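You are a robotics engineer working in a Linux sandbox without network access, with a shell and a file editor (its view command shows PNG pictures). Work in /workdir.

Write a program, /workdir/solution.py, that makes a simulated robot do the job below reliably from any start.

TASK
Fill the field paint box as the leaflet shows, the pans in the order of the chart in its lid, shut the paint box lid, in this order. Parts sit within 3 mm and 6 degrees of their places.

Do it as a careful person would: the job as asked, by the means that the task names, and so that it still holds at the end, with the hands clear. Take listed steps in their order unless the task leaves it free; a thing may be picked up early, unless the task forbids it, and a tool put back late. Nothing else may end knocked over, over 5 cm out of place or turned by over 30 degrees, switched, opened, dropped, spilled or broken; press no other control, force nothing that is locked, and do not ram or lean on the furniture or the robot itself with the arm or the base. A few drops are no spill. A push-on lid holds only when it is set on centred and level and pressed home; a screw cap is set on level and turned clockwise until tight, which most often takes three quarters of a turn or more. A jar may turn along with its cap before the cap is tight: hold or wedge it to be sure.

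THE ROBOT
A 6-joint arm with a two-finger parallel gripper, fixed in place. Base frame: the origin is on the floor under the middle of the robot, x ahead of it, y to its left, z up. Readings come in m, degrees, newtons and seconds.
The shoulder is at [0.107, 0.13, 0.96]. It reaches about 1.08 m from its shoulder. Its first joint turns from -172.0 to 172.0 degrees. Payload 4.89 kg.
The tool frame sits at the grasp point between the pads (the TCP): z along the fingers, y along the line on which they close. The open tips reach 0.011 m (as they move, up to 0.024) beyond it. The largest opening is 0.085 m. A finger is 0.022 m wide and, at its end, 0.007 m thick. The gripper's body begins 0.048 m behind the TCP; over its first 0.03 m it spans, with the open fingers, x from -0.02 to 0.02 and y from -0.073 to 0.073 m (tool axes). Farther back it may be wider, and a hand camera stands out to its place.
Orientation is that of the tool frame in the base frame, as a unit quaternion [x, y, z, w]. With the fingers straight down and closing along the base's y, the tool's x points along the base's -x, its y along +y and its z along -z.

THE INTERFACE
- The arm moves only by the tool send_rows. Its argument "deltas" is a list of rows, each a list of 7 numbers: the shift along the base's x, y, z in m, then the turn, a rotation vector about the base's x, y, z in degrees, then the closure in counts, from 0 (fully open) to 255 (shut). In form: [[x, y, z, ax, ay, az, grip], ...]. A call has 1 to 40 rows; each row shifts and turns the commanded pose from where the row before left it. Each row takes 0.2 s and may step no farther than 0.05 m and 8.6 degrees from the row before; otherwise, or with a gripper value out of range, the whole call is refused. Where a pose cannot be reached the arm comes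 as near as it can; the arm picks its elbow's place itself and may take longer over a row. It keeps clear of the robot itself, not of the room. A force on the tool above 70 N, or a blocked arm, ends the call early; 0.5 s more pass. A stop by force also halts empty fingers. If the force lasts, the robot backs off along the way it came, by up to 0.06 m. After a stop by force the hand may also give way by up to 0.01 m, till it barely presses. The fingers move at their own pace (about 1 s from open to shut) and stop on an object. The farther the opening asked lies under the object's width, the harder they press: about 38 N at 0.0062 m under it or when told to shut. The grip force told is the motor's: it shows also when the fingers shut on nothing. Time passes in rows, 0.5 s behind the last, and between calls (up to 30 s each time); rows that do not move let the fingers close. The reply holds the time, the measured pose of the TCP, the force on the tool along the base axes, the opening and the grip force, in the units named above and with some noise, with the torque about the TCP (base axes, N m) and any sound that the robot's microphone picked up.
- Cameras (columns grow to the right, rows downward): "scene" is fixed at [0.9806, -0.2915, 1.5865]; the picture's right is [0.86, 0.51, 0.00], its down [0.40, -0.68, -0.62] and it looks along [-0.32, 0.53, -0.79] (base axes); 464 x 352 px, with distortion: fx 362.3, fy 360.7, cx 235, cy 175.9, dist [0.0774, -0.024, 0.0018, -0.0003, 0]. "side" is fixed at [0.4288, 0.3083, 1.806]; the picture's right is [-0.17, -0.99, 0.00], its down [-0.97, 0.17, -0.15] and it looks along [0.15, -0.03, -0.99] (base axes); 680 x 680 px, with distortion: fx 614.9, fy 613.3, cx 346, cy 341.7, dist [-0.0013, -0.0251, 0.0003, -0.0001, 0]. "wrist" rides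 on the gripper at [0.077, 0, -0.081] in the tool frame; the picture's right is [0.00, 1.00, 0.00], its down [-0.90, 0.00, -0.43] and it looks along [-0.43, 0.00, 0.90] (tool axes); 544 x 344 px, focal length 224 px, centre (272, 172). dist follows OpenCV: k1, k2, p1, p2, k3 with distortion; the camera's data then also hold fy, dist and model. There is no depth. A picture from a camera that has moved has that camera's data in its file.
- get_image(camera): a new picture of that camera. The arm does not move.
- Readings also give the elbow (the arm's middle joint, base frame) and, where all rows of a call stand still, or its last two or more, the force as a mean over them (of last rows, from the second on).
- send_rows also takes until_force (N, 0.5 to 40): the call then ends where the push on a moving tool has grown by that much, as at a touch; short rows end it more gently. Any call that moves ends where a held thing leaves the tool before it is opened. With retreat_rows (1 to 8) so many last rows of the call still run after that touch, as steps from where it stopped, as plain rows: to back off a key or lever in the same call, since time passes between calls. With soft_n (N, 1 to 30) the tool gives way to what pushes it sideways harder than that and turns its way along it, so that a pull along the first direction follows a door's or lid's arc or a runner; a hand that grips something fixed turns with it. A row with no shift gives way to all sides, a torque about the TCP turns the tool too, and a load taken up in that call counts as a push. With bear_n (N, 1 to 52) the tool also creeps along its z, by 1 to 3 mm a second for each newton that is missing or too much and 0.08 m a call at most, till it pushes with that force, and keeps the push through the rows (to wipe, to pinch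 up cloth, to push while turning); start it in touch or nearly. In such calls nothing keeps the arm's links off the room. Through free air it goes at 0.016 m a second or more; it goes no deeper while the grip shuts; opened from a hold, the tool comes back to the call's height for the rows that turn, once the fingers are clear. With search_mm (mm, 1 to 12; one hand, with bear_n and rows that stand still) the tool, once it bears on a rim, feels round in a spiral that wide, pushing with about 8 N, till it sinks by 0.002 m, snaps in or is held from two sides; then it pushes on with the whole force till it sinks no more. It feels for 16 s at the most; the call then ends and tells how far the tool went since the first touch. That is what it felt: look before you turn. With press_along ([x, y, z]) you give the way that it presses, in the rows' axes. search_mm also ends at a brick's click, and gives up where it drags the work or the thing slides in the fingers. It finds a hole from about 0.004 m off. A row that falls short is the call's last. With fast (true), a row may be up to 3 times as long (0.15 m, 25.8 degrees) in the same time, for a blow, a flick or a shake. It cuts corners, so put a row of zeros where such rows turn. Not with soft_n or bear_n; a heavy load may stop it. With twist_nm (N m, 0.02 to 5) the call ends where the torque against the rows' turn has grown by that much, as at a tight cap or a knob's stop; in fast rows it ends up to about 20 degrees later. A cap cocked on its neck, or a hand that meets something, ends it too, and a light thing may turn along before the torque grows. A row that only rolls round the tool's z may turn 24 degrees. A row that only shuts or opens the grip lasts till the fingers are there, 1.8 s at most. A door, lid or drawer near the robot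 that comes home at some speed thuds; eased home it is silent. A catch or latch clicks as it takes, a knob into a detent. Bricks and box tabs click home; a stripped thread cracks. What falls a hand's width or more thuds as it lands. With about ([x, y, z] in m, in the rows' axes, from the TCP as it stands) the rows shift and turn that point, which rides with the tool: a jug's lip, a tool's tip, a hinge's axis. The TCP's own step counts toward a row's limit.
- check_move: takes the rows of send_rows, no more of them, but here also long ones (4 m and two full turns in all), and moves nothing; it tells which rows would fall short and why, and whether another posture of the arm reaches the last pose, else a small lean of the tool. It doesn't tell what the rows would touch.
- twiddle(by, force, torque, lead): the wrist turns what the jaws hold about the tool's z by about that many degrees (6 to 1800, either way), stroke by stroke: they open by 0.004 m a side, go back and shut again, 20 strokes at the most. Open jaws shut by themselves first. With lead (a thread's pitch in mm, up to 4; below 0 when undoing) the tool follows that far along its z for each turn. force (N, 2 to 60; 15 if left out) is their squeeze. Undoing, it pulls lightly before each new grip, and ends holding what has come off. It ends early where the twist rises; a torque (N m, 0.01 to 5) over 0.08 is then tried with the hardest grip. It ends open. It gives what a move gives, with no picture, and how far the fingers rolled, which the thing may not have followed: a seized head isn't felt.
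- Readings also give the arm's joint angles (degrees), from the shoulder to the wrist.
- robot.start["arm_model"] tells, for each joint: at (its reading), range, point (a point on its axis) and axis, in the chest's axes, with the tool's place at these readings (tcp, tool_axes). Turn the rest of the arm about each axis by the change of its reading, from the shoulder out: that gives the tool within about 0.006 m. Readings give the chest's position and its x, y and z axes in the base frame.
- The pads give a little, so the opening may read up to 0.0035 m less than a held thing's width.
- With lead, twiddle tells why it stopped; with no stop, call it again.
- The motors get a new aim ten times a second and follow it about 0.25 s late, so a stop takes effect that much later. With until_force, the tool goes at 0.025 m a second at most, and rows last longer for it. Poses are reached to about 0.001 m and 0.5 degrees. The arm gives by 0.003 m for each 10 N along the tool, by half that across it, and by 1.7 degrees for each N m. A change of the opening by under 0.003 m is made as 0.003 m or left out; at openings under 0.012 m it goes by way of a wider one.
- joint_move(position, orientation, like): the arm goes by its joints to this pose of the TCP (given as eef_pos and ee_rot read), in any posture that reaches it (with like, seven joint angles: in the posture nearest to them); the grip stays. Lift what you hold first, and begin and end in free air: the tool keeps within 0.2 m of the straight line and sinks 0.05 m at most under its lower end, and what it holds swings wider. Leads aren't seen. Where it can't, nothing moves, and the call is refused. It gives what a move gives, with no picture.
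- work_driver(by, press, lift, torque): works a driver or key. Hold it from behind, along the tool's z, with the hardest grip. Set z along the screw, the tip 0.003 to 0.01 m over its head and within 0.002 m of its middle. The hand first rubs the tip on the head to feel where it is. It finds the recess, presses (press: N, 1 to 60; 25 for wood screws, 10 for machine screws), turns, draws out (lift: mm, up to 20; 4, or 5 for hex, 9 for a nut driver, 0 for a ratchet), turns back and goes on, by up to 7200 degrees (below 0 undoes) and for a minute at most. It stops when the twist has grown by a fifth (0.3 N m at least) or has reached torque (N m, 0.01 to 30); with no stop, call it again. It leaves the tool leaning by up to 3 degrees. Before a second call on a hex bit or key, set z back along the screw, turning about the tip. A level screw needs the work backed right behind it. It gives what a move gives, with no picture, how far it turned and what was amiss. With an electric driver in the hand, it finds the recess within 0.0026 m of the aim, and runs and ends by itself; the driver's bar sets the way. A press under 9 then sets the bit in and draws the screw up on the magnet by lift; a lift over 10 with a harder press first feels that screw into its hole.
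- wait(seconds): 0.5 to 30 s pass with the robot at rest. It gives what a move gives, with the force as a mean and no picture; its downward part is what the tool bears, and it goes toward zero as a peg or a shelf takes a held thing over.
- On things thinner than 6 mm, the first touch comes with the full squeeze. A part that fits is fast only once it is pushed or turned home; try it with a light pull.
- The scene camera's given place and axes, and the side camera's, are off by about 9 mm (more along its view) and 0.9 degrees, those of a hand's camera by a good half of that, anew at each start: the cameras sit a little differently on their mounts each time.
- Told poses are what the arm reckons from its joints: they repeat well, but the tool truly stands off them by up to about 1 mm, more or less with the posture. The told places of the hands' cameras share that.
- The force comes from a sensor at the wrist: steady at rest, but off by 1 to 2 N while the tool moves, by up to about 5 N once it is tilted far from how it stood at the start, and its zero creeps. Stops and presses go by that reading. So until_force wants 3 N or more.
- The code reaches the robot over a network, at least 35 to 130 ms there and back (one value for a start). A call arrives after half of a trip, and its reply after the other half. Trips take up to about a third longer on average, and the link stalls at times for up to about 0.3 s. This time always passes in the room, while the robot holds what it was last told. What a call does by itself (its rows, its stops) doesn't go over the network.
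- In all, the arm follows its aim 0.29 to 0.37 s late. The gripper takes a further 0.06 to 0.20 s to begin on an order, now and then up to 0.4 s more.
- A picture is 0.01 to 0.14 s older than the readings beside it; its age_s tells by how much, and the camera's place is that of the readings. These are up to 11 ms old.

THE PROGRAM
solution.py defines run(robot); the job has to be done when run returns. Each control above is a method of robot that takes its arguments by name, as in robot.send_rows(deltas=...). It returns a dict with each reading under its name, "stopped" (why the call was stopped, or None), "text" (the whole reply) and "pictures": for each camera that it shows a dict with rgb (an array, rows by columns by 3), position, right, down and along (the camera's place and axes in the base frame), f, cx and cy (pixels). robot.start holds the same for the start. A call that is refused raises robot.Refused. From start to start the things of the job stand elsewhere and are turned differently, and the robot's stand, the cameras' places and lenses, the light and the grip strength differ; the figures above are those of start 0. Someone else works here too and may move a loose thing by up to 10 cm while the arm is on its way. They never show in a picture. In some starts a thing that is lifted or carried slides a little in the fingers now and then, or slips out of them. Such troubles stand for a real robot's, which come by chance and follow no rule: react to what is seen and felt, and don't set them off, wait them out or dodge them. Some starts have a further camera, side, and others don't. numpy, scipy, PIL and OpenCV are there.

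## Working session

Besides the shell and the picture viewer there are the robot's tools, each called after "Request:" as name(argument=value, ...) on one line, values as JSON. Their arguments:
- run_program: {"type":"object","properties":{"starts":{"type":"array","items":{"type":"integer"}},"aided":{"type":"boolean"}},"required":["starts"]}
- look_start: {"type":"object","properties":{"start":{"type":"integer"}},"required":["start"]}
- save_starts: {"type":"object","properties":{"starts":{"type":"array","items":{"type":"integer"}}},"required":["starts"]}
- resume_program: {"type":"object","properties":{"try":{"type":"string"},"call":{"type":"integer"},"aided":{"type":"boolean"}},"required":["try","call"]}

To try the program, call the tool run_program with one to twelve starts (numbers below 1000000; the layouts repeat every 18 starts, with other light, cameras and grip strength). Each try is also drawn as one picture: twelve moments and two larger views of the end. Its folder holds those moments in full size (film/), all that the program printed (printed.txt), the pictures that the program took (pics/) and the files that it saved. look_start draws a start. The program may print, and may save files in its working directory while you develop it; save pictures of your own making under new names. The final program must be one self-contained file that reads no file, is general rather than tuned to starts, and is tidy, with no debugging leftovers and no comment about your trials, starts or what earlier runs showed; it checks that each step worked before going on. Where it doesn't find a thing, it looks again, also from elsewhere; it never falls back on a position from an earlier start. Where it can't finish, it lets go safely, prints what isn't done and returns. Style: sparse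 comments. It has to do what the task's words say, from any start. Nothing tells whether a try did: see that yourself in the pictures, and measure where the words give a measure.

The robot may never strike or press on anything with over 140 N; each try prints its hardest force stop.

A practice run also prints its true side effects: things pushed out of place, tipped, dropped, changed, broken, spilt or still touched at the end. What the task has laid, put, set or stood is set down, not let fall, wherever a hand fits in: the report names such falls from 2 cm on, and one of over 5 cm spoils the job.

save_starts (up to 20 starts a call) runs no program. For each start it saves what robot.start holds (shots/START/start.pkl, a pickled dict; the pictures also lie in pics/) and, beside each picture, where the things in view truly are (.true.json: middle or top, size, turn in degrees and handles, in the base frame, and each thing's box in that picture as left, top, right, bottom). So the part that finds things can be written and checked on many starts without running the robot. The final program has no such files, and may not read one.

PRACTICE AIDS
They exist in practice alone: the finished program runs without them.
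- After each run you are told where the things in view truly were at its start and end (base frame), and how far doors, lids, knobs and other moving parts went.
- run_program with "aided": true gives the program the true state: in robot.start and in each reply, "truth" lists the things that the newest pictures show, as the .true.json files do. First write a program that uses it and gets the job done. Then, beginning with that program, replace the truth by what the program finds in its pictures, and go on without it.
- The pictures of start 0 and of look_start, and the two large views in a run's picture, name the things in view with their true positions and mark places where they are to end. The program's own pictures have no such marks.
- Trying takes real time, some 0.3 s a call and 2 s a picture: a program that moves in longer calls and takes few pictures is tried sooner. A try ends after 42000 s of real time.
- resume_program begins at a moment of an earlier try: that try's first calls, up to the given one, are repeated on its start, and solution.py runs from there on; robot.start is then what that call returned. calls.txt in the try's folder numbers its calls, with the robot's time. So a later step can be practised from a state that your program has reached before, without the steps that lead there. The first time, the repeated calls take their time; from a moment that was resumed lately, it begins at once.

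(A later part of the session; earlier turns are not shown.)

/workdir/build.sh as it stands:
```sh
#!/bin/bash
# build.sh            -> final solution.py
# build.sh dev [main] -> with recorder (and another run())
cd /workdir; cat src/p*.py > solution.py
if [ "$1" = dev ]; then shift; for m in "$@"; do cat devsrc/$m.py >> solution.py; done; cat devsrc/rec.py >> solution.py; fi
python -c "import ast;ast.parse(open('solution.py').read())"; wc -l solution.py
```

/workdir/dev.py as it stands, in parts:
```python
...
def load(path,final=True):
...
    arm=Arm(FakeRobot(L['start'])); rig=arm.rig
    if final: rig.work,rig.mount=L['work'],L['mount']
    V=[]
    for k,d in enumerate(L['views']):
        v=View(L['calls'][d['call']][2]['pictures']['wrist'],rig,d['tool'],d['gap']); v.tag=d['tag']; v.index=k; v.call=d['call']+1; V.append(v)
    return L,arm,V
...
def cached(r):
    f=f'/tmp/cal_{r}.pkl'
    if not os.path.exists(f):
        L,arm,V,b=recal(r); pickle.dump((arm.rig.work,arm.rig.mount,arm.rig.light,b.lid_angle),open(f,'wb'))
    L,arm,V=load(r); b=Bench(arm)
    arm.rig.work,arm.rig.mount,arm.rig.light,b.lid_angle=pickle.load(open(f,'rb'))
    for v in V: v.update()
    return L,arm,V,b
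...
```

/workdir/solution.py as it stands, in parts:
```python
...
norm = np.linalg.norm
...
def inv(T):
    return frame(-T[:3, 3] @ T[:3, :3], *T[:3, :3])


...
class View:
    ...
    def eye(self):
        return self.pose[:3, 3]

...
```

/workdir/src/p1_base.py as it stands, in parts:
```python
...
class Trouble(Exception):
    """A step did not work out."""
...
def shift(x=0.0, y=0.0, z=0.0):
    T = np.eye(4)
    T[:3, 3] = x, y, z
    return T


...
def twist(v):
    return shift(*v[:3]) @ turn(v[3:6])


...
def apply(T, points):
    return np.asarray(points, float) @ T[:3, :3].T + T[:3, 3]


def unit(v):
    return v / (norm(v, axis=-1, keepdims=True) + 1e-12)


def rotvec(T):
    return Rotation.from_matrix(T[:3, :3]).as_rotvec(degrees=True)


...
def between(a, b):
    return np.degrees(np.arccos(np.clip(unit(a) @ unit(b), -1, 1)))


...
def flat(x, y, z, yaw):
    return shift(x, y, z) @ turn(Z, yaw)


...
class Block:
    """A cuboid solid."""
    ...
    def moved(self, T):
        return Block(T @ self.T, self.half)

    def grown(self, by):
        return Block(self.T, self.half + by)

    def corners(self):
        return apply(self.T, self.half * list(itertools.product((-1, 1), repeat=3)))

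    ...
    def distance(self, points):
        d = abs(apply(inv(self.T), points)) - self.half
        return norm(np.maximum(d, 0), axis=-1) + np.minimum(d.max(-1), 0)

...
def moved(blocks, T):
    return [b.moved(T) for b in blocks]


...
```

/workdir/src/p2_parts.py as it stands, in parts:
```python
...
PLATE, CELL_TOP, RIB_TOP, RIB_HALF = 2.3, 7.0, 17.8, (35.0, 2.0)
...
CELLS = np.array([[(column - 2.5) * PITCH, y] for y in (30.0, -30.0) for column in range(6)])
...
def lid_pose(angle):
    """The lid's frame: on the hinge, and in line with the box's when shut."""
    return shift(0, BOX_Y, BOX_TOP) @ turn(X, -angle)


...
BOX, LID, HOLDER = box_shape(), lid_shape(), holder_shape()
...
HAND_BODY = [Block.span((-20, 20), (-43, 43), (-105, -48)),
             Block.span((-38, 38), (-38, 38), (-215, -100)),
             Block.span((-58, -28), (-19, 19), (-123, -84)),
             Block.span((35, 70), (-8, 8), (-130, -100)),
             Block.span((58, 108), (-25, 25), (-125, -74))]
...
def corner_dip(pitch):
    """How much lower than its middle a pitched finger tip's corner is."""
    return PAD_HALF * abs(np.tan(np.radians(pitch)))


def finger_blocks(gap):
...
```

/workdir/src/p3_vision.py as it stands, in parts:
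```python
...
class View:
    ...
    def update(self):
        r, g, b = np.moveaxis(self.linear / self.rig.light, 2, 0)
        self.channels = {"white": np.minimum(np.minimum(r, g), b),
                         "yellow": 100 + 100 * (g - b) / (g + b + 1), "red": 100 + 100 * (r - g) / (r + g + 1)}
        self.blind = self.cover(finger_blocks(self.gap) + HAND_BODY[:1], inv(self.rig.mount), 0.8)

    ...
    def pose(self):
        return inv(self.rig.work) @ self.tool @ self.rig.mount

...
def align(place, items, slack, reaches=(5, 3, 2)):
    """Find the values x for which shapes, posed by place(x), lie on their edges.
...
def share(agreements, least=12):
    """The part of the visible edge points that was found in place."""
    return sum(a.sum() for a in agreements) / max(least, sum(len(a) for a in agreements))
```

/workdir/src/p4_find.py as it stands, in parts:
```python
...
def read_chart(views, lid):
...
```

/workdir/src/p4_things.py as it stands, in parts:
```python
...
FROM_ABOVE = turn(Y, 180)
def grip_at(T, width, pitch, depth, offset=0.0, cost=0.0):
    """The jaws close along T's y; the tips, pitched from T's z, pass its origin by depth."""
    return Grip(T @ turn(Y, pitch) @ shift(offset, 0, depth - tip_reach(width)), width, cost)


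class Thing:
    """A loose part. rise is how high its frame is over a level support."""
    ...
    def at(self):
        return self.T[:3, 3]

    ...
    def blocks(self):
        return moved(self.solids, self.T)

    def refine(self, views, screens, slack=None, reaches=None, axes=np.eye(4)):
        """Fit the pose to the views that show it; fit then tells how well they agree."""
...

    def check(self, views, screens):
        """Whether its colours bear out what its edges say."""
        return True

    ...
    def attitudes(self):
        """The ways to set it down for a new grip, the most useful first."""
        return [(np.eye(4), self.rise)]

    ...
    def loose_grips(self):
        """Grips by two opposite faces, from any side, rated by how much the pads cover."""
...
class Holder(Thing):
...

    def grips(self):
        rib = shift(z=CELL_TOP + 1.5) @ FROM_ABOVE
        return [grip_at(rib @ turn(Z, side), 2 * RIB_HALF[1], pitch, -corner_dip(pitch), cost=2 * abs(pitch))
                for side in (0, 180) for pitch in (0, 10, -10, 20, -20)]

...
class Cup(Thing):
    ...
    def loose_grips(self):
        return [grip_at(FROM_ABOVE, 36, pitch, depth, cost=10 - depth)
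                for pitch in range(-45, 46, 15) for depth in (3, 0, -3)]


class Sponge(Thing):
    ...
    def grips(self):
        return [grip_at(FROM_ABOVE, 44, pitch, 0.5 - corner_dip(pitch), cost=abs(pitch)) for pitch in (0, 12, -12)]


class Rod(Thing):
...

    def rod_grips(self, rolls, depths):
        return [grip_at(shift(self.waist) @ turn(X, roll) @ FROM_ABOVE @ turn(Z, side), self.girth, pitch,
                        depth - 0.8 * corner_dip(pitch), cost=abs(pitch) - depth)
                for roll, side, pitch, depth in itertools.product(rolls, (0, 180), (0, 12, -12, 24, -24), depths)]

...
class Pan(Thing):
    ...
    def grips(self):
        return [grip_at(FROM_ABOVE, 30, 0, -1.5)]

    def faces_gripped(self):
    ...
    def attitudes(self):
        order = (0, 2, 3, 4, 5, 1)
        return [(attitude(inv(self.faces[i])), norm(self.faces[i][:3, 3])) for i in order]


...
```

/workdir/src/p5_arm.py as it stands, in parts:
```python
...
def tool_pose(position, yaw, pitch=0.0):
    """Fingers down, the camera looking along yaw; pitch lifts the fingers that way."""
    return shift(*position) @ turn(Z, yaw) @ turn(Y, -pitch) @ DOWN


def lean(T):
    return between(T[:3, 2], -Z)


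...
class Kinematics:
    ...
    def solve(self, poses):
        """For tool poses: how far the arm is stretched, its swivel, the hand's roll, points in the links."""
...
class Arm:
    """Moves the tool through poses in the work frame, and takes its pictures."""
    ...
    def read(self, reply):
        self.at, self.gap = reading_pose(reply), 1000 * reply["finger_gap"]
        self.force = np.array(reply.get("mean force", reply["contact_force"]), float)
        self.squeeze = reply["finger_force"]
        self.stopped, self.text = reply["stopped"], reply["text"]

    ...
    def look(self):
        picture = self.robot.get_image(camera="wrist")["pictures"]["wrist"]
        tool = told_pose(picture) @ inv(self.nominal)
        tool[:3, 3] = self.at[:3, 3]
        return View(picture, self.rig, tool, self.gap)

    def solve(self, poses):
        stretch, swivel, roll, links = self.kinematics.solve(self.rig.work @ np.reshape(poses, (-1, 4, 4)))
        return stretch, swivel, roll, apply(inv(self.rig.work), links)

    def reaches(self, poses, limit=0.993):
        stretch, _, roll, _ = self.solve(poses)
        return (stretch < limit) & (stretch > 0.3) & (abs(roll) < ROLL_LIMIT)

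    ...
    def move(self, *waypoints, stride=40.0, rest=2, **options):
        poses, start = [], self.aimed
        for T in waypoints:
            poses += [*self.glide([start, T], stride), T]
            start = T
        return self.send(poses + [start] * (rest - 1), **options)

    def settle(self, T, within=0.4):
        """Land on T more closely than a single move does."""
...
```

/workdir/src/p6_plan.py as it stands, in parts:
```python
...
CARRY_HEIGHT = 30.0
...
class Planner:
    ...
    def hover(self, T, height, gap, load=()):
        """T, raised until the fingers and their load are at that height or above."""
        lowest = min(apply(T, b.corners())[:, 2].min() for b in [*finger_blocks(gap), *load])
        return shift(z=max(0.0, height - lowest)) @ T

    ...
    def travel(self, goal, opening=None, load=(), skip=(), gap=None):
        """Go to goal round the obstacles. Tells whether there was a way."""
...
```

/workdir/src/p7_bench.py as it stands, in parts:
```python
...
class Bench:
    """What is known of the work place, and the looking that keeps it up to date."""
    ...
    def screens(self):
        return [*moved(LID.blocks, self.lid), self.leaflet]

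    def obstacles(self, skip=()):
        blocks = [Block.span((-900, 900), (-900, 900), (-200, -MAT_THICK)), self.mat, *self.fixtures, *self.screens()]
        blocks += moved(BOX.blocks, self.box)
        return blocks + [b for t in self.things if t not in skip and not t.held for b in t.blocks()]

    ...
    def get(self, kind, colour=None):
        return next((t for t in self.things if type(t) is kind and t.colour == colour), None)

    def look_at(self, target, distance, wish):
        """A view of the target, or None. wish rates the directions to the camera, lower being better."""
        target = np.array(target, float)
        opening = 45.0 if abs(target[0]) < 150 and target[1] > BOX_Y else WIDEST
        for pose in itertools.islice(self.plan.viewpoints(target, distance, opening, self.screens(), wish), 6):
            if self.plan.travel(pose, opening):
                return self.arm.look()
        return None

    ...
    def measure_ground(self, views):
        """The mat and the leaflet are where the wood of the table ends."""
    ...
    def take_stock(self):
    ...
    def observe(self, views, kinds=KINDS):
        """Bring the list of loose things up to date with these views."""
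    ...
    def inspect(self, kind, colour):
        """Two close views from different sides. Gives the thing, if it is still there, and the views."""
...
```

```bash
cd /workdir && cat dev.py sim.py devsrc/*.py; ls runs
```

```text
import glob,os,pickle,json,re,sys,time
for f in sorted(glob.glob('/workdir/src/p*.py')): exec(compile(open(f).read(),f,'exec'))
np.set_printoptions(precision=2,suppress=True,linewidth=160)
def start(i): return pickle.load(open(f'/workdir/shots/{i}/start.pkl','rb'))
def truth(i):
    out=[]
    for f in sorted(glob.glob(f'/workdir/shots/{i%18}/pics/*.true.json')):
        for t in json.load(open(f))['things']:
            if not any(t['name']==o['name'] and t['centre']==o['centre'] for o in out): out.append(t)
    return out
def true_work(i):
    h=[t for t in truth(i) if t['name']=='pan holder'][0]
    return flat(1000*h['centre'][0],1000*h['centre'][1],751,h['yaw'])@shift(235.4,-119.9,0)
def big(view,sc): return cv2.resize(view.rgb[:,:,::-1],None,fx=sc,fy=sc,interpolation=cv2.INTER_CUBIC)
def draw(view,shape,T,img,sc,col=(0,255,0),blocks=(),fingers=True):
    Tc=inv(view.pose)@T; s=Sighting(view,shape,Tc,2,blocks,fingers)
    for u,ok in zip(view.pixels(apply(Tc,s.points)),s.agrees(Tc)):
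        cv2.circle(img,tuple(np.int32((u+0.5)*sc)),1,col if ok>0.3 else (0,0,255),-1)
def sheet(ims,n,out='/workdir/v/a.png'):
    ims=list(ims)
    while len(ims)%n: ims.append(np.zeros_like(ims[0]))
    cv2.imwrite(out,np.vstack([np.hstack(ims[i:i+n]) for i in range(0,len(ims),n)]))
def crop(view,centre,half=40,sc=3,img=None):
    u=view.project(centre); img=big(view,sc) if img is None else img
    return cv2.getRectSubPix(img,(2*half*sc,2*half*sc),tuple(map(float,(u+0.5)*sc)))
class FakeRobot:
    def __init__(s,st): s.start=st
def start_view(i):
    s=start(i); arm=Arm(FakeRobot(s))
    return arm,View(s['pictures']['wrist'],arm.rig,arm.at,arm.gap)
def last(i,k=-1): return sorted(glob.glob(f'/workdir/runs/*_start{i}/log.pkl'))[k]
def load(path,final=True):
    L=pickle.load(open(path if str(path).endswith('.pkl') else f'/workdir/runs/{path}/log.pkl','rb'))
    arm=Arm(FakeRobot(L['start'])); rig=arm.rig
    if final: rig.work,rig.mount=L['work'],L['mount']
    V=[]
    for k,d in enumerate(L['views']):
        v=View(L['calls'][d['call']][2]['pictures']['wrist'],rig,d['tool'],d['gap']); v.tag=d['tag']; v.index=k; v.call=d['call']+1; V.append(v)
    return L,arm,V
COL={0:'007_start0',**{i:f'008_start{i}' for i in (1,2,5,8,10,11,13)}}
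def tpos(arm,t): return apply(inv(arm.rig.work),1000*np.array(t['centre']))
def tyaw(arm,t): return wrap(t['yaw']-rotvec(arm.rig.work)[2])
def recal(r):
    L,arm,V=load(r); b=Bench(arm)
    b.lid_angle=calibrate(arm.rig,[v for v in V if v.tag=='cal'])
    for v in V: v.update()
    return L,arm,V,b
def cached(r):
    f=f'/tmp/cal_{r}.pkl'
    if not os.path.exists(f):
        L,arm,V,b=recal(r); pickle.dump((arm.rig.work,arm.rig.mount,arm.rig.light,b.lid_angle),open(f,'wb'))
    L,arm,V=load(r); b=Bench(arm)
    arm.rig.work,arm.rig.mount,arm.rig.light,b.lid_angle=pickle.load(open(f,'rb'))
    for v in V: v.update()
    return L,arm,V,b
NAMES={'pan holder':Holder,'water cup':Cup,'small sponge':Sponge,'travel brush':Brush,'gouache tube':Tube,'paint pan':Pan}
def describe(arm,L,t):
    c=[u for u in L['things'] if NAMES[u['name']] is type(t)]
    s=f"{t.name[-6:]} {t.at.round(1)} fit {t.fit:.2f} n{t.seen} {'L' if t.level else '-'} tilt {between(t.T[:3,2],Z):.0f}"
    if c:
        u=min(c,key=lambda u:norm(tpos(arm,u)-t.at)); e=t.at+(9*Z if type(t) is Holder else 0)-tpos(arm,u)
        return s+f" | err {e.round(1)} {wrap(bearing(t.T[:3,0])-tyaw(arm,u),360 if type(t) in(Tube,Brush) else 180):.1f} true tilt {u['tilt']}",norm(e),u
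    return s,0,None
"""Kinematics-only stand-in, for checking motion code without pictures."""
from dev import *
class Dry:
    Refused=RuntimeError
    def __init__(s,i):
        s.start=start(i); s.T=reading_pose(s.start); s.rows=0; s.gap=0.085; s.nominal=inv(s.T)@told_pose(s.start['pictures']['wrist'])
    def send_rows(s,deltas,**k):
        assert len(deltas)<=40
        for r in deltas:
            assert norm(r[:3])<=0.05 and norm(r[3:6])<=8.6,r
            p=s.T[:3,3]+1000*np.array(r[:3]); s.T=turn(r[3:6])@s.T; s.T[:3,3]=p; s.rows+=1; s.gap=0.085*(1-r[6]/255)
        return dict(eef_pos=s.T[:3,3]/1000,ee_rot=Rotation.from_matrix(s.T[:3,:3]).as_quat(),finger_gap=s.gap,contact_force=[0,0,0],stopped=None,text='')
    def get_image(s,camera):
        C=s.T@s.nominal; p=dict(s.start['pictures']['wrist'],position=C[:3,3]/1000,right=C[:3,0],down=C[:3,1],along=C[:3,2])
        return dict(pictures={'wrist':p})
if __name__=='__main__':
  for i in map(int,sys.argv[1:]):
    r=Dry(i); arm=Arm(r); b=Bench(arm); arm.rig.work=true_work(i); t=time.time()
    vs=b.survey(SURVEY); print(i,len(vs),r.rows,round(time.time()-t,1),[tuple(map(int,v.eye)) for v in vs])
    for th in truth(i):
        p=apply(inv(arm.rig.work),1000*np.array(th['centre'])); t=time.time(); n=r.rows
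        a=b.look_at(p,150,lambda d:0)
        if a is None: print('none',p); continue
        f=unit(a.eye-p); c=b.look_at(p,150,lambda d:3*max(0,32-between(d,f)))
        if c is None or between(c.eye-p,f)<25 or time.time()-t>2 or norm(a.eye-p)>160 or between(f,Z)>40: print('  ',th['name'],p.round(),round(norm(a.eye-p)),round(between(f,Z)),c and (round(norm(c.eye-p)),round(between(c.eye-p,f))),r.rows-n,round(time.time()-t,1))


def known_truth(arm):
    out = []
    for r in [_LOG["start"]] + [c[2] for c in _LOG["calls"]]:
        for t in r.get("truth") or []:
            if not any(t["name"] == o["name"] and norm(np.subtract(t["centre"], o["centre"])) < 0.012 for o in out):
                out.append(t)
    return out


def run(robot):
    arm = Arm(robot)
    bench = Bench(arm)
    _LOG["tag"] = "cal"
    views = bench.measure_box()
    print("work", arm.rig.work[:3, 3], rotvec(arm.rig.work)[2].round(2), "lid", round(bench.lid_angle, 2),
          "mount", (inv(arm.nominal) @ arm.rig.mount)[:3, 3], rotvec(inv(arm.nominal) @ arm.rig.mount))
    _LOG["tag"] = "survey"
    bench.survey(SURVEY)
    things = known_truth(arm)
    _LOG["things"] = things
    ps = [apply(inv(arm.rig.work), 1000 * np.array(t["centre"])) for t in things]
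    for i in np.argsort([(bearing(p - (0, 100, 0)) - 90) % 360 for p in ps])[::-1]:
        _LOG["tag"] = f"close{i}"
        d = 200 if "holder" in things[i]["name"] else 150
        a = bench.look_at(ps[i], d, lambda d: 0)
        if a is None:
            print("no view", things[i]["name"], ps[i]); continue
        first = unit(a.eye - ps[i])
        b = bench.look_at(ps[i], d, lambda d: 3 * max(0, 32 - between(d, first)))
        if b is None or between(b.eye - ps[i], first) < 25:
            print("poor second view", things[i]["name"], ps[i], b and between(b.eye - ps[i], first))


# ---- dev recorder
import pickle as _pickle, time as _time, traceback as _tb
np.set_printoptions(precision=2, suppress=True, linewidth=170)
_LOG = {"calls": [], "views": [], "tag": ""}
_look = Arm.look


def _look_and_keep(self):
    v = _look(self)
    v.index = len(_LOG["views"])
    _LOG["views"].append(dict(call=len(_LOG["calls"]) - 1, tool=v.tool, gap=v.gap, tag=_LOG["tag"],
                              work=self.rig.work, mount=self.rig.mount))
    _LOG["rig"] = self.rig
    return v


Arm.look = _look_and_keep


class _Recorder:
    def __init__(self, robot):
        self._robot, self.start, self.Refused = robot, robot.start, robot.Refused
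        _LOG["start"] = robot.start

    def __getattr__(self, name):
        def call(**kw):
            reply = getattr(self._robot, name)(**kw)
            _LOG["calls"].append((name, kw, reply))
            return reply
        return call


_run = run


def run(robot):
    t = _time.process_time()
    try:
        _run(_Recorder(robot))
    except Exception:
        print(_tb.format_exc()[-900:])
    finally:
        rig = _LOG.pop("rig", None)
        if rig:
            _LOG["work"], _LOG["mount"] = rig.work, rig.mount
        _pickle.dump(_LOG, open("log.pkl", "wb"))
        print("cpu", round(_time.process_time() - t), "calls", len(_LOG["calls"]), "views", len(_LOG["views"]))
002_start0
003_start0
004_start0
005_start0
006_start0
007_start0
007_start2
008_start1
008_start10
008_start11
008_start13
008_start2
008_start5
008_start8
```

View /workdir/start0/pics/000_side.png

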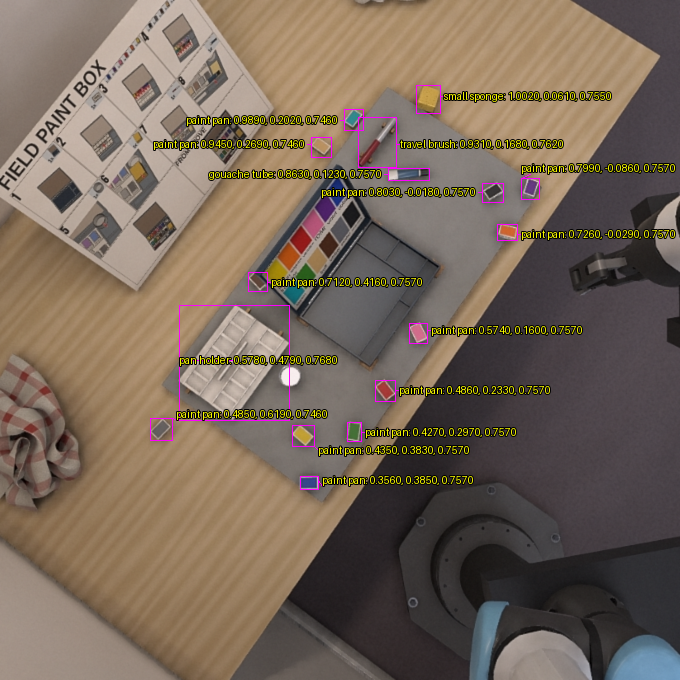

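```bash
cd /workdir && python - <<'E'
import pickle
L=pickle.load(open('runs/008_start1/log.pkl','rb'))
for n,kw,r in L['calls'][:3]:
    print(n,{k:(v if k not in('pictures','truth','text') else '..') for k,v in r.items()})
print(L['calls'][0][2]['text'])
print(L['start']['truth'][:3])
E
ls runs/008_start1 runs/008_start1/film; head -5 runs/008_start1/calls.txt
```

```text
send_rows {'stopped': None, 'text': '..', 'time': 2.9, 'eef_pos': [0.571, 0.2707, 1.1003], 'ee_rot': [-0.238, 0.971, -0.001, -0.001], 'contact_force': [0.0, 0.2, -0.1], 'mean force': [0.54, 0.01, -0.02], 'ft_torque': [-0.03, 0.03, -0.01], 'finger_gap': 0.0853, 'finger_force': 0.1, 'joint angles': [14.5, 9.8, 0.0, 85.5, 95.3, 90.1, -13.1], 'elbow': [0.1281, 0.0249, 1.3789], "joints allow a turn about the tool's z of": [180.0, -160.0], 'chest position': [-0.0001, 0.0001, 0.9601], 'chest axes': [[1.0, 0.0, 0.0], [0.0, 1.0, 0.0], [0.0, 0.0, 1.0]], 'truth': '..', 'pictures': '..'}
get_image {'stopped': None, 'text': '..', 'taken': '', 'truth': '..', 'pictures': '..'}
send_rows {'stopped': None, 'text': '..', 'time': 6.3, 'eef_pos': [0.7115, 0.2819, 0.9242], 'ee_rot': [-0.376, 0.9, 0.085, 0.202], 'contact_force': [-1.9, -1.7, 1.7], 'mean force': [-0.94, -1.57, 1.58], 'ft_torque': [0.14, -0.18, -0.03], 'finger_gap': 0.0853, 'finger_force': 0.0, 'joint angles': [7.2, 26.6, 0.0, 99.6, 146.6, 74.7, -35.3], 'elbow': [0.2481, 0.0312, 1.34], "joints allow a turn about the tool's z of": [210.0, -140.0], 'chest position': [-0.0001, 0.0001, 0.9601], 'chest axes': [[1.0, 0.0, 0.0], [0.0, 1.0, 0.0], [0.0, 0.0, 1.0]], 'truth': '..', 'pictures': '..'}
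time: 2.9
eef_pos: [0.571, 0.2707, 1.1003]
ee_rot: [-0.238, 0.971, -0.001, -0.001]
contact_force: [0.0, 0.2, -0.1]
mean force: [0.54, 0.01, -0.02]
ft_torque: [-0.03, 0.03, -0.01]
finger_gap: 0.0853
finger_force: 0.1
joint angles: [14.5, 9.8, 0.0, 85.5, 95.3, 90.1, -13.1]
elbow: [0.1281, 0.0249, 1.3789]
joints allow a turn about the tool's z of: [180.0, -160.0]
chest position: [-0.0001, 0.0001, 0.9601]
chest axes: [[1.0, 0.0, 0.0], [0.0, 1.0, 0.0], [0.0, 0.0, 1.0]]
[{'name': 'pan holder', 'centre': [0.648, 0.549, 0.768], 'size': [0.162, 0.116, 0.018], 'yaw': -45.0, 'tilt': 0, 'foot_top_z': [0.759, 0.777]}, {'name': 'paint pan', 'centre': [0.473, 0.554, 0.746], 'size': [0.02, 0.03, 0.012], 'yaw': 85.0, 'tilt': 0, 'foot_top_z': [0.74, 0.752]}, {'name': 'paint pan', 'centre': [0.785, 0.089, 0.757], 'size': [0.02, 0.03, 0.012], 'yaw': -147.0, 'tilt': 0, 'foot_top_z': [0.751, 0.763]}]
runs/008_start1:
calls.txt
film
film.png
log.pkl
pics
printed.txt
solution.py

runs/008_start1/film:
00_0s.png
01_12s.png
02_26s.png
03_45s.png
04_59s.png
05_71s.png
06_87s.png
07_100s.png
08_113s.png
09_134s.png
10_151s.png
11_169s.png
1 2.9 s send_rows
2 3.0 s get_image
3 6.3 s send_rows
4 6.4 s get_image
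5 9.3 s send_rows
```

```bash
cd /workdir && python - <<'E'
import re
s=open('src/p4_things.py').read()
s=s.replace('''    def grips(self):
        return [grip_at(FROM_ABOVE, 36, 0, -3.0)]
''','''    def grips(self):
        return [grip_at(A @ FROM_ABOVE, 36, 0, -3.0) for A in self.alike]
''')
s=s.replace('''        return [grip_at(FROM_ABOVE, 44, pitch, 0.5 - corner_dip(pitch), cost=abs(pitch)) for pitch in (0, 12, -12)]
''','''        return [grip_at(A @ FROM_ABOVE, 44, pitch, 0.5 - corner_dip(pitch), cost=abs(pitch))
                for A in self.alike for pitch in (0, 12, -12)]
''')
s=s.replace('''        return [grip_at(FROM_ABOVE, 30, 0, -1.5)]
''','''        return [grip_at(A @ FROM_ABOVE, 30, 0, -1.5) for A in self.alike]
''')
s=s.replace('''    def check(self, views, screens):
        """Whether its colours''','''    def misfit(self, goal):
        """How far, and by what angle, it is from that pose."""
        return norm(self.at - goal[:3, 3]), min(norm(rotvec(inv(goal) @ self.T @ A)) for A in self.alike)

    def check(self, views, screens):
        """Whether its colours''')
s=s.replace('''    def grips(self):
        return [grip_at(A @ FROM_ABOVE, 36''','''    def misfit(self, goal):
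        return norm(self.at - goal[:3, 3]), between(self.T[:3, 2], Z)

    def grips(self):
        return [grip_at(A @ FROM_ABOVE, 36''')
s=s.replace('''    def rod_grips(self''','''    def misfit(self, goal):
        return norm(self.at - goal[:3, 3]), between(self.T[:3, 0], goal[:3, 0])

    def rod_grips(self''')
open('src/p4_things.py','w').write(s)

s=open('src/p7_bench.py').read()
s=s.replace('''    def look_at(self''','''    def seat(self, thing):
        """Where the thing belongs."""
        if type(thing) is Pan:
            return self.get(Holder).T @ shift(*CELLS[thing.colour], PLATE + thing.rise)
        return self.box @ thing.place

    def track(self, view, slack=(3, 3, 0.7, 0.05, 0.05, 2)):
        """Bring the poses of the box and of the holder in it up to date."""
        holder, camera = self.get(Holder), inv(view.pose)
        hiding = [b.grown(2.0 * (t is not holder)) for t in self.things if t.stowed or t.held for b in t.blocks()]
        for start in (self.box, np.eye(4)):
            items = [(view, BOX, moved(hiding, inv(start))), (view, LID, moved(hiding, inv(self.lid)))]
            x, found = align(lambda x: [camera @ start @ twist(x) @ T for T in (np.eye(4), lid_pose(self.lid_angle))],
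                             items, slack)
            log("track box", x, share(found[:1]), share(found[1:]), [len(f) for f in found])
            if share(found, 40) > 0.5:
                self.box = start @ twist(x)
                break
        if holder and holder.stowed:
            hiding = [b.grown(2.0) for t in self.things if t is not holder and (t.stowed or t.held) for b in t.blocks()]
            start = holder.T
            items = [(view, HOLDER, moved(hiding + moved(BOX.blocks, self.box), inv(start)))]
            x, found = align(lambda x: [camera @ start @ twist(x)], items, slack, (3, 2, 2))
            log("track holder", x, share(found), len(found[0]))
            if share(found, 40) > 0.5:
                holder.T = start @ twist(x)

    def look_at(self''')
open('src/p7_bench.py','w').write(s)
E
cat > src/p8_hand.py <<'E'


# ---------------------------------------------------------------- picking up and setting down

STEEPEST, RELEASE, HOVER = 66.0, 3.6, 15.0
STAGES = [(s * x, y) for s in (-1, 1) for x in range(170, 291, 30) for y in range(-100, 51, 30)]

Pick = collections.namedtuple("Pick", "T up rise opening cost")
Transfer = collections.namedtuple("Transfer", "grip pick stage")


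class Hand:
    """Plans and makes the transfer of one thing, to its seat or to a stage for a new grip."""

    def __init__(self, bench):
        self.bench, self.arm, self.plan = bench, bench.arm, bench.plan

    def effort(self, T):
        stretch, _, roll, _ = self.arm.solve(T)
        return 0.1 * lean(T) + 400 * max(0, stretch[0] - 0.975) + 0.2 * max(0, abs(roll[0]) - 150)

    def way_in(self, thing, T, width):
        """How the fingers can get round the thing to pose T, and away with it; or None."""
        plan, skip = self.plan, [thing]
        if lean(T) > STEEPEST or not self.arm.reaches(T)[0] or plan.room(T, width, skip=skip, fingers=0.5)[0] < 0:
            return None
        load = moved(thing.blocks(), inv(T))
        lift = plan.hover(T, CARRY_HEIGHT, width, load)[2, 3] - T[2, 3]
        upright = unit(Z - T[2, 1] * T[:3, 1])
        for up, extra in itertools.product([upright] + [-T[:3, 2]] * bool(between(upright, -T[:3, 2]) > 5), (16, 10, 6)):
            rise = max(lift, 20) / up[2]
            path = np.array([shift(*d * up) @ T for d in np.linspace(0, rise, 6)])
            if self.arm.reaches(path, 0.996).all():
                room = plan.room(path, width + extra, skip=skip, fingers=0.5).min()
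                if room > 0 and plan.room(path[2:], width, load, skip, -0.5).min() > 0:
                    return Pick(T, up, rise, width + extra, self.effort(T) - 0.4 * extra - 2 * min(room, 3))
        return None

    def way_out(self, thing, goal, hold, width, drops):
        """The cost of letting go over the goal, and the lowest tool pose for it; or None."""
        for drop in drops:
            T = shift(z=drop) @ goal @ inv(hold)
            path = np.array([shift(z=z) @ T for z in (0, 5, 10, 20, 30)])
            if lean(T) > STEEPEST or not self.arm.reaches(path).all():
                return None
            room = min(self.plan.room(path, gap, skip=[thing], fingers=0.3, body=2).min()
                       for gap in (width, width + RELEASE))
            if room > 0:
                return self.effort(T) + 2 * drop - 3 * min(room, 2), T
        return None

    def to_seat(self, thing):
        seat, options = self.bench.seat(thing), []
        for grip in thing.grips():
            out = self.way_out(thing, seat, inv(grip.T), grip.width, thing.drops)
            if out:
                cost = grip.cost + out[0] + 0.02 * norm((out[1] @ self.arm.rig.mount)[:2, 3])
                options += [(cost + 0.3 * lean(thing.T @ A @ grip.T), grip, A) for A in thing.alike]
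        roll_now, found = self.arm.solve(self.arm.aimed)[2][0], []
        for cost, grip, A in sorted(options, key=lambda o: o[0]):
            pick = self.way_in(thing, thing.T @ A @ grip.T, grip.width) if len(found) < 24 else None
            if pick:
                rolls = self.arm.solve([pick.T, seat @ grip.T])[2]
                cost += pick.cost + 0.01 * (abs(rolls[0] - roll_now) + abs(rolls[1] - rolls[0]))
                found.append((cost, Transfer(grip, pick, None)))
        return min(found, key=lambda f: f[0])[1] if found else None

    def to_stage(self, thing):
        """A transfer to a free spot on the mat, from where the thing is nearer to being stowed."""
        bench, size = self.bench, norm(thing.half[:2])
        others = [b for b in bench.obstacles([thing]) if b.corners()[:, 2].max() > 1]
        spots = np.array([(x, y, 5.0) for x, y in STAGES])
        free = np.min([b.distance(spots) for b in others], 0) - size
        costs = 0.03 * norm(spots - thing.at, axis=1) - np.minimum(free, 40)
        costs += 600 * np.maximum(0, self.arm.solve([tool_pose(p + 40 * Z, 0) for p in spots])[0] - 0.93)
        spots = [spots[i] for i in np.argsort(costs) if free[i] > 8][:5]
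        grips = [g for g in thing.loose_grips() if lean(thing.T @ g.T) < STEEPEST]
        for R, rise in thing.attitudes():
            options = [(g.cost + 0.006 * (lean(thing.T @ g.T) ** 2 + lean(R @ g.T) ** 2), g) for g in grips
                       if lean(R @ g.T) < STEEPEST]
            for _, grip in sorted(options, key=lambda o: o[0]):
                T = shift(z=rise + 2) @ R @ grip.T
                if min(apply(T, b.corners())[:, 2].min() for b in finger_blocks(grip.width) + HAND_BODY) < 1:
                    continue
                pick = self.way_in(thing, thing.T @ grip.T, grip.width)
                if pick:
                    stages = [flat(*spot[:2], rise, yaw) @ R for spot in spots for yaw in range(0, 360, 30)]
                    stages.sort(key=lambda S: self.effort(S @ grip.T) + 0.03 * norm(rotvec(S @ grip.T @ inv(pick.T))))
                    for stage in stages:
                        if self.way_out(thing, stage, inv(grip.T), grip.width, Thing.drops) and self.handy(thing, stage):
                            return Transfer(grip, pick, stage)
        return None

    def handy(self, thing, stage):
        """Whether the next grip will have room there."""
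        there = copy.copy(thing)
        there.T = stage
        if type(thing) is Pan and there.upper_face:
            return True
        poses = np.array([stage @ A @ g.T for g in thing.grips()[:2] for A in thing.alike[:12]])
        return (self.arm.reaches(poses, 0.985)
                & (self.plan.room(poses, thing.grips()[0].width + 16, skip=[thing]) > 0)).any()

    def take(self, thing, transfer):
        """Check that the thing is still there, grip it and lift it."""
        arm, pick, width = self.arm, transfer.pick, transfer.grip.width
        if not self.plan.travel(shift(*pick.rise * pick.up) @ pick.T, pick.opening):
            raise Trouble("there is no way to it")
        before, view = thing.T, arm.look()
        again = copy.copy(thing).refine([view], self.bench.screens(), (3, 3, 0.05, 0.02, 0.02, 4))
        log("pregrasp", again.fit, again.at - thing.at, rotvec(again.T @ inv(before))[2])
        if again.fit < thing.sure - 0.2 or norm(again.at - thing.at) > 5:
            raise Trouble("it is not where it was")
        thing.T = again.T
        T = thing.T @ inv(before) @ pick.T
        arm.settle(shift(*15 * pick.up) @ T, 0.6)
        if not arm.move(T, stride=3, until_force=6):
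            arm.move(shift(*pick.rise * pick.up) @ T)
            raise Trouble("the fingers met something")
        arm.grip(width - thing.squeeze)
        log("gripped", arm.gap, arm.squeeze, arm.force, (inv(T) @ arm.pose)[:3, 3])
        self.hold = inv(arm.pose) @ thing.T
        self.hold = shift(y=-self.hold[1, 3]) @ self.hold
        if not self.holding(width):
            arm.grip(pick.opening)
            arm.move(shift(*pick.rise * pick.up) @ T)
            raise Trouble("the grip did not hold")
        thing.held, thing.stowed = True, False
        arm.move(shift(*pick.rise * pick.up) @ T, stride=8)

    def holding(self, width):
        return self.arm.squeeze > 2.5 and width - 7 < self.arm.gap < width + 3

    def see_held(self, thing, width):
        """A view in which the thing's place in the fingers is measured anew."""
        arm, view = self.arm, self.arm.look()
        thing.T = arm.pose @ self.hold
        thing.refine([view], (), (3, 0.3, 1.5, 1, 6, 1), (5, 3, 2, 2), arm.pose)
        hold = inv(arm.pose) @ thing.T
        log("held", thing.fit, (hold - self.hold)[:3, 3], rotvec(hold @ inv(self.hold)), arm.gap, arm.squeeze)
        if not self.holding(width):
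            raise Trouble("it slipped out")
        if thing.fit > thing.sure - 0.2:
            self.hold = hold
        thing.T = arm.pose @ self.hold
        return view

    def put(self, thing, transfer):
        """Carry the held thing to its goal, lower it and let go."""
        arm, bench, width = self.arm, self.bench, transfer.grip.width
        seated = transfer.stage is None

        def release():
            goal = bench.seat(thing) if seated else transfer.stage
            nominal = goal @ transfer.grip.T
            goal = min((goal @ A for A in thing.alike), key=lambda G: norm(rotvec(G @ inv(self.hold) @ inv(nominal))))
            out = self.way_out(thing, goal, self.hold, width, thing.drops if seated else Thing.drops)
            if out is None:
                raise Trouble("it sits badly in the fingers")
            return out[1]

        load = moved(thing.solids, self.hold)
        above = shift(z=HOVER) @ release()
        if not self.plan.travel(self.plan.hover(above, 21, width, load), load=load, gap=width):
            raise Trouble("there is no way to carry it")
        view = self.see_held(thing, width)
        if seated:
            bench.track(view)
        T = release()
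        log("drop", (T @ self.hold)[2, 3] - (bench.seat(thing) if seated else transfer.stage)[2, 3])
        arm.settle(shift(z=8) @ T)
        free = arm.force
        arrived = arm.move(T, stride=1.5, rest=4, until_force=7)
        log("down", arrived, arm.force - free, (arm.pose - T)[:3, 3])
        thing.T = arm.pose @ self.hold
        arm.grip(arm.gap + RELEASE + 1)
        log("opened", arm.gap, arm.squeeze, arm.force - free)
        thing.held = False
        thing.T = bench.seat(thing) if seated else transfer.stage
        arm.move(shift(z=30) @ T, stride=8)
E
cat > src/p9_job.py <<'E'


# ---------------------------------------------------------------- the job

STEPS = [(Holder, None), *[(Pan, k) for k in range(len(CELLS))], (Cup, None), (Sponge, None), (Brush, None), (Tube, None)]


class Job:
    def __init__(self, robot):
        self.arm = Arm(robot)
        self.bench = Bench(self.arm)
        self.hand = Hand(self.bench)

    def verify(self, thing):
        arm, bench = self.arm, self.bench
        arm.grip(arm.gap + 20)
        view = arm.look()
        thing.stowed = True
        bench.track(view)
        thing.refine([view], bench.screens(), (3, 3, 0.3, 1, 1, 4))
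        log("verify", thing.fit, (inv(bench.seat(thing)) @ thing.T)[:3, 3], thing.misfit(bench.seat(thing)))

    def stow(self, kind, colour):
        bench, hand = self.bench, self.hand
        for _ in range(8):
            thing, views = bench.inspect(kind, colour)
            log("==", kind.name, colour, thing and (thing.colour, thing.at, thing.fit, thing.level, between(thing.T[:3, 2], Z)))
            if thing is None or thing.colour not in (colour, None):
                continue
            transfer = (hand.to_seat(thing) if thing.colour == colour else None) or hand.to_stage(thing)
            if transfer is None:
                raise Trouble(f"the {kind.name} cannot be gripped")
            log("plan", lean(transfer.pick.T), transfer.pick.opening, transfer.stage is not None and transfer.stage[:3, 3])
            try:
                hand.take(thing, transfer)
            except Trouble as trouble:
                log(trouble)
                continue
            hand.put(thing, transfer)
            if transfer.stage is None:
                self.verify(thing)
                return


def run(robot):
    job = Job(robot)
    job.bench.take_stock()
    log("stock", [(t.name[-4:], t.colour) for t in job.bench.things], job.bench.leaflet.T[:3, 3])
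    for kind, colour in STEPS:
        job.stow(kind, colour)
E
cat > devsrc/rec.py <<'E'


# ---- dev recorder
import pickle as _pickle, time as _time, traceback as _tb
np.set_printoptions(precision=2, suppress=True, linewidth=170)
_LOG = {"calls": [], "views": [], "tag": "", "lines": []}
_look = Arm.look


def _fmt(a):
    if isinstance(a, (float, np.floating)):
        return f"{a:.2f}"
    if isinstance(a, np.ndarray):
        return "[" + " ".join(f"{x:.1f}" for x in a.ravel()) + "]"
    if isinstance(a, (tuple, list)):
        return "(" + " ".join(map(_fmt, a)) + ")"
    return str(a)


def log(*a):
    _LOG["lines"].append(f"c{len(_LOG['calls'])} v{len(_LOG['views']) - 1} " + " ".join(map(_fmt, a)))


def _look_and_keep(self):
    v = _look(self)
    v.index = len(_LOG["views"])
    b = _LOG.get("bench")
    _LOG["views"].append(dict(call=len(_LOG["calls"]) - 1, tool=v.tool, gap=v.gap, tag=_LOG["tag"],
                              work=self.rig.work, mount=self.rig.mount, light=self.rig.light,
                              state=b and dict(box=b.box, lid_angle=b.lid_angle, chart=b.chart,
                                               mat=(b.mat.T, b.mat.half), leaflet=(b.leaflet.T, b.leaflet.half),
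                                               fixtures=[(f.T, f.half) for f in b.fixtures],
                                               things=[(type(t).__name__, dict(t.__dict__)) for t in b.things])))
    _LOG["rig"] = self.rig
    return v


Arm.look = _look_and_keep
_bench_init = Bench.__init__


def _keep_bench(self, arm):
    _bench_init(self, arm)
    _LOG["bench"] = self


Bench.__init__ = _keep_bench


class _Recorder:
    def __init__(self, robot):
        self._robot, self.start, self.Refused = robot, robot.start, robot.Refused
        _LOG["start"] = robot.start

    def __getattr__(self, name):
        def call(**kw):
            reply = getattr(self._robot, name)(**kw)
            keep = dict(reply)
            if name != "get_image":
                keep["pictures"] = {}
            _LOG["calls"].append((name, kw, keep))
            return reply
        return call


_run = run


def run(robot):
    t = _time.process_time()
    try:
        _run(_Recorder(robot))
    except Exception:
        print(_tb.format_exc()[-900:])
    finally:
        rig = _LOG.pop("rig", None)
        _LOG.pop("bench", None)
        if rig:
            _LOG["work"], _LOG["mount"], _LOG["light"] = rig.work, rig.mount, rig.light
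        _pickle.dump(_LOG, open("log.pkl", "wb"))
        open("log.txt", "w").write("\n".join(_LOG["lines"]) + "\n")
        print("cpu", round(_time.process_time() - t), "calls", len(_LOG["calls"]), "views", len(_LOG["views"]))
E
python - <<'E'
s=open('/workdir/dev.py').read()
s=s.replace("np.set_printoptions","def log(*a): print(*a) if VERBOSE else None\nVERBOSE=False\nnp.set_printoptions",1)
s=s.replace("if final: rig.work,rig.mount=L['work'],L['mount']","if final: rig.work,rig.mount,rig.light=L['work'],L['mount'],L.get('light',rig.light)")
s+='''
def bench_at(L,arm,k):
    """bench state as it was when view k was taken"""
    s=L['views'][k]['state']; b=Bench(arm); b.box,b.lid_angle,b.chart=s['box'],s['lid_angle'],s['chart']
    b.mat,b.leaflet=Block(*s['mat']),Block(*s['leaflet']); b.fixtures=[Block(*f) for f in s['fixtures']]
    for n,d in s['things']:
        t=globals()[n](d['T']); t.__dict__.update(d); b.things.append(t)
    arm.at=arm.aim=L['views'][k]['tool']; arm.gap=arm.opening=L['views'][k]['gap']
    return b
'''
open('/workdir/dev.py','w').write(s)
E
cat > t_plan.py <<'E'
from dev import *
for i in map(int,sys.argv[1:]):
    L,arm,V,b=cached(COL[i]); b.chart=read_chart([v for v in V if v.tag=='cal'],b.lid)
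    sv=[v for v in V if v.tag=='survey']; b.measure_ground(V[:1]+sv); b.observe(sv); h=Hand(b)
    hold=b.get(Holder); things=[hold]+sorted([t for t in b.things if type(t) is Pan and abs(t.at[0])<460],key=lambda t:(t.colour is None,t.colour))+[b.get(k) for k in (Cup,Sponge,Brush,Tube)]
    for t in things:
        t0=time.time(); named=type(t) is not Pan or t.colour is not None
        tr=(h.to_seat(t) if named else None) or h.to_stage(t)
        if tr is None: print(i,t.name,t.colour,t.at.round(),'NONE',round(time.time()-t0,1))
        elif tr.stage is not None or type(t) is not Pan or time.time()-t0>1:
            goal=b.seat(t) if tr.stage is None else tr.stage
            out=h.way_out(t,goal,inv(tr.grip.T),tr.grip.width,t.drops if tr.stage is None else Thing.drops)
            print(i,t.name,t.colour,t.at.round(),'tilt',round(between(t.T[:3,2],Z)),'lean',round(lean(tr.pick.T)),round(lean(out[1])),'w',tr.grip.width,tr.pick.opening,'drop',((out[1]@inv(tr.grip.T))[2,3]-goal[2,3]).round(1),'stage' if tr.stage is not None else '',tr.stage is not None and (tr.stage[:3,3],round(between(tr.stage[:3,2],Z))),round(time.time()-t0,1))
        if named: t.T=b.seat(t); t.stowed=True
        else: b.things.remove(t)
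E
python t_plan.py 0 1 2
```

```text
0 pan holder None [-235.  119.    8.] tilt 0 lean 0 0 w 4.0 20.0 drop 0.3  False 0.2
0 paint pan 6 [251. 215.  -5.] tilt 0 lean 15 15 w 30.0 46.0 drop 0.6 stage (array([170.,  20.,   6.]), 0) 0.2
0 paint pan 8 [173. 231.  -5.] tilt 0 lean 15 15 w 20.0 36.0 drop 0.6 stage (array([170.,  20.,   6.]), 0) 0.4
0 paint pan 9 [-96. 171.   6.] tilt 0 lean 30 30 w 30.0 40.0 drop 0.6 stage (array([-290.,   50.,    6.]), 0) 0.9
0 water cup None [-200.   27.    9.] tilt 0 lean 0 0 w 36 52 drop 0.6  False 1.1
0 sponge None [362. 126.  -2.] tilt 0 lean 15 15 w 34.0 44.0 drop 0.6 stage (array([290. , -10. ,   8.5]), 0) 0.4
0 brush None [235. 150.  12.] tilt 1 lean 1 10 w 11.0 27.0 drop 8.0  False 1.2
0 paint tube None [219.  70.   7.] tilt 3 lean 11 10 w 14.0 30.0 drop 11.5  False 0.9
1 pan holder None [-235.  119.    9.] tilt 0 lean 0 0 w 4.0 20.0 drop 0.3  False 0.2
1 paint pan 0 [-363.   -1.   -5.] tilt 0 lean 0 0 w 20.0 30.0 drop 0.6 stage (array([-290.,  -10.,    6.]), 0) 0.5
1 paint pan 3 [ 15. 206.   4.] NONE 1.6
1 paint pan 6 [222. 197.   6.] tilt 0 lean 30 30 w 30.0 46.0 drop 0.6 stage (array([230., -70.,   6.]), 0) 0.4
1 paint pan 8 [ 65. 234.  -4.] NONE 0.8
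1 paint pan None [-363.   53.   -1.] tilt 90 lean 60 30 w 30.0 46.0 drop 0.6 stage (array([-290.,   50.,    6.]), 0) 0.3
1 water cup None [-313. -112.    9.] tilt 0 lean 0 0 w 36 52 drop 0.6  False 0.6
1 sponge None [276.  22.  10.] tilt 6 lean 6 0 w 44 60 drop 0.6  False 0.1
1 brush None [235. 150.  12.] tilt 1 lean 20 10 w 11.0 27.0 drop 8.0  False 0.6
1 paint tube None [208.  40.   6.] tilt 3 lean 12 10 w 14.0 30.0 drop 11.5  False 0.6
2 pan holder None [-235.  120.    8.] tilt 0 lean 0 0 w 4.0 20.0 drop 0.3  False 0.2
2 paint pan 2 [-125.  108.    6.] tilt 0 lean 30 30 w 20.0 36.0 drop 0.6 stage (array([230., -40.,   6.]), 0) 0.9
2 paint pan 9 [-97. 161.   6.] tilt 0 lean 30 30 w 20.0 36.0 drop 0.6 stage (array([-170.,   50.,    6.]), 0) 1.0
2 paint pan None [ 78. 237.  -5.] tilt 168 lean 27 60 w 20.0 36.0 drop 0.6 stage (array([260.,  20.,  15.]), 90) 1.2
2 water cup None [-304.  -95.    9.] tilt 0 lean 0 0 w 36 52 drop 0.6  False 1.1
2 sponge None [369.  47.  -1.] tilt 5 lean 5 0 w 44 60 drop 0.6  False 0.3
2 brush None [236. 150.  10.] tilt 1 lean 1 10 w 11.0 27.0 drop 8.0  False 1.0
2 paint tube None [191.  39.   6.] tilt 2 lean 10 10 w 14.0 30.0 drop 11.5  False 1.0
```

```bash
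cd /workdir && ./build.sh dev
```

```text
1840 solution.py
```

Request:
run_program(starts=[0], aided=true)

```text
start 0: the program ran to its end; ended at 438 s after 213 calls; force stops 0; side effects: pan orange full is still touched; picture: runs/009_start0/film.png
truly, at the start (base frame, m): pan holder middle [0.578, 0.479, 0.768], turned -45.0 degrees; paint pan middle [0.435, 0.383, 0.757], turned 130.0 degrees; paint pan middle [0.726, -0.029, 0.757], turned -24.0 degrees; paint pan middle [0.486, 0.233, 0.757], turned -62.0 degrees; paint pan middle [0.574, 0.16, 0.757], turned -75.0 degrees; paint pan middle [0.799, -0.086, 0.757], turned 61.0 degrees; paint pan middle [0.356, 0.385, 0.757], turned -9.0 degrees; paint pan middle [0.989, 0.202, 0.746], turned -135.0 degrees; paint pan middle [0.427, 0.297, 0.757], turned 72.0 degrees; paint pan middle [0.945, 0.269, 0.746], turned -46.0 degrees; paint pan middle [0.712, 0.416, 0.757], turned -56.0 degrees; paint pan middle [0.485, 0.619, 0.746], turned 37.0 degrees; paint pan middle [0.803, -0.018, 0.757], turned -157.0 degrees; travel brush middle [0.931, 0.168, 0.762], turned -45.0 degrees; gouache tube middle [0.863, 0.123, 0.757], turned -96.0 degrees; small sponge middle [1.002, 0.061, 0.755], turned 62.0 degrees
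truly, at the end (base frame, m): pan holder middle [0.652, 0.253, 0.764], turned -45.0 degrees; paint pan middle [0.447, 0.384, 0.757], turned 135.0 degrees; paint pan middle [0.645, 0.301, 0.782], turned 135.0 degrees; paint pan middle [0.486, 0.233, 0.757], turned -62.0 degrees; paint pan middle [0.574, 0.16, 0.757], turned -75.0 degrees; paint pan middle [0.799, -0.086, 0.757], turned 61.0 degrees; paint pan middle [0.356, 0.385, 0.757], turned -9.0 degrees; paint pan middle [0.989, 0.202, 0.746], turned -135.0 degrees; paint pan middle [0.427, 0.297, 0.757], turned 72.0 degrees; paint pan middle [0.945, 0.269, 0.746], turned -46.0 degrees; paint pan middle [0.712, 0.416, 0.757], turned -56.0 degrees; paint pan middle [0.485, 0.619, 0.746], turned 37.0 degrees; paint pan middle [0.803, -0.018, 0.757], turned -157.0 degrees; travel brush middle [0.931, 0.168, 0.762], turned -45.0 degrees; gouache tube middle [0.863, 0.123, 0.757], turned -96.0 degrees; small sponge middle [1.002, 0.061, 0.755], turned 62.0 degrees
Traceback (most recent call last):
  File "solution.py", line 1830, in run
    _run(_Recorder(robot))
    ~~~~^^^^^^^^^^^^^^^^^^
  File "solution.py", line 1758, in run
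    job.stow(kind, colour)
    ~~~~~~~~^^^^^^^^^^^^^^
  File "solution.py", line 1747, in stow
    hand.put(thing, transfer)
    ~~~~~~~~^^^^^^^^^^^^^^^^^
  File "solution.py", line 1697, in put
    T = release()
  File "solution.py", line 1687, in release
    raise Trouble("it sits badly in the fingers")
<run_path>.Trouble: it sits badly in the fingers

cpu 92 calls 213 views 55
```

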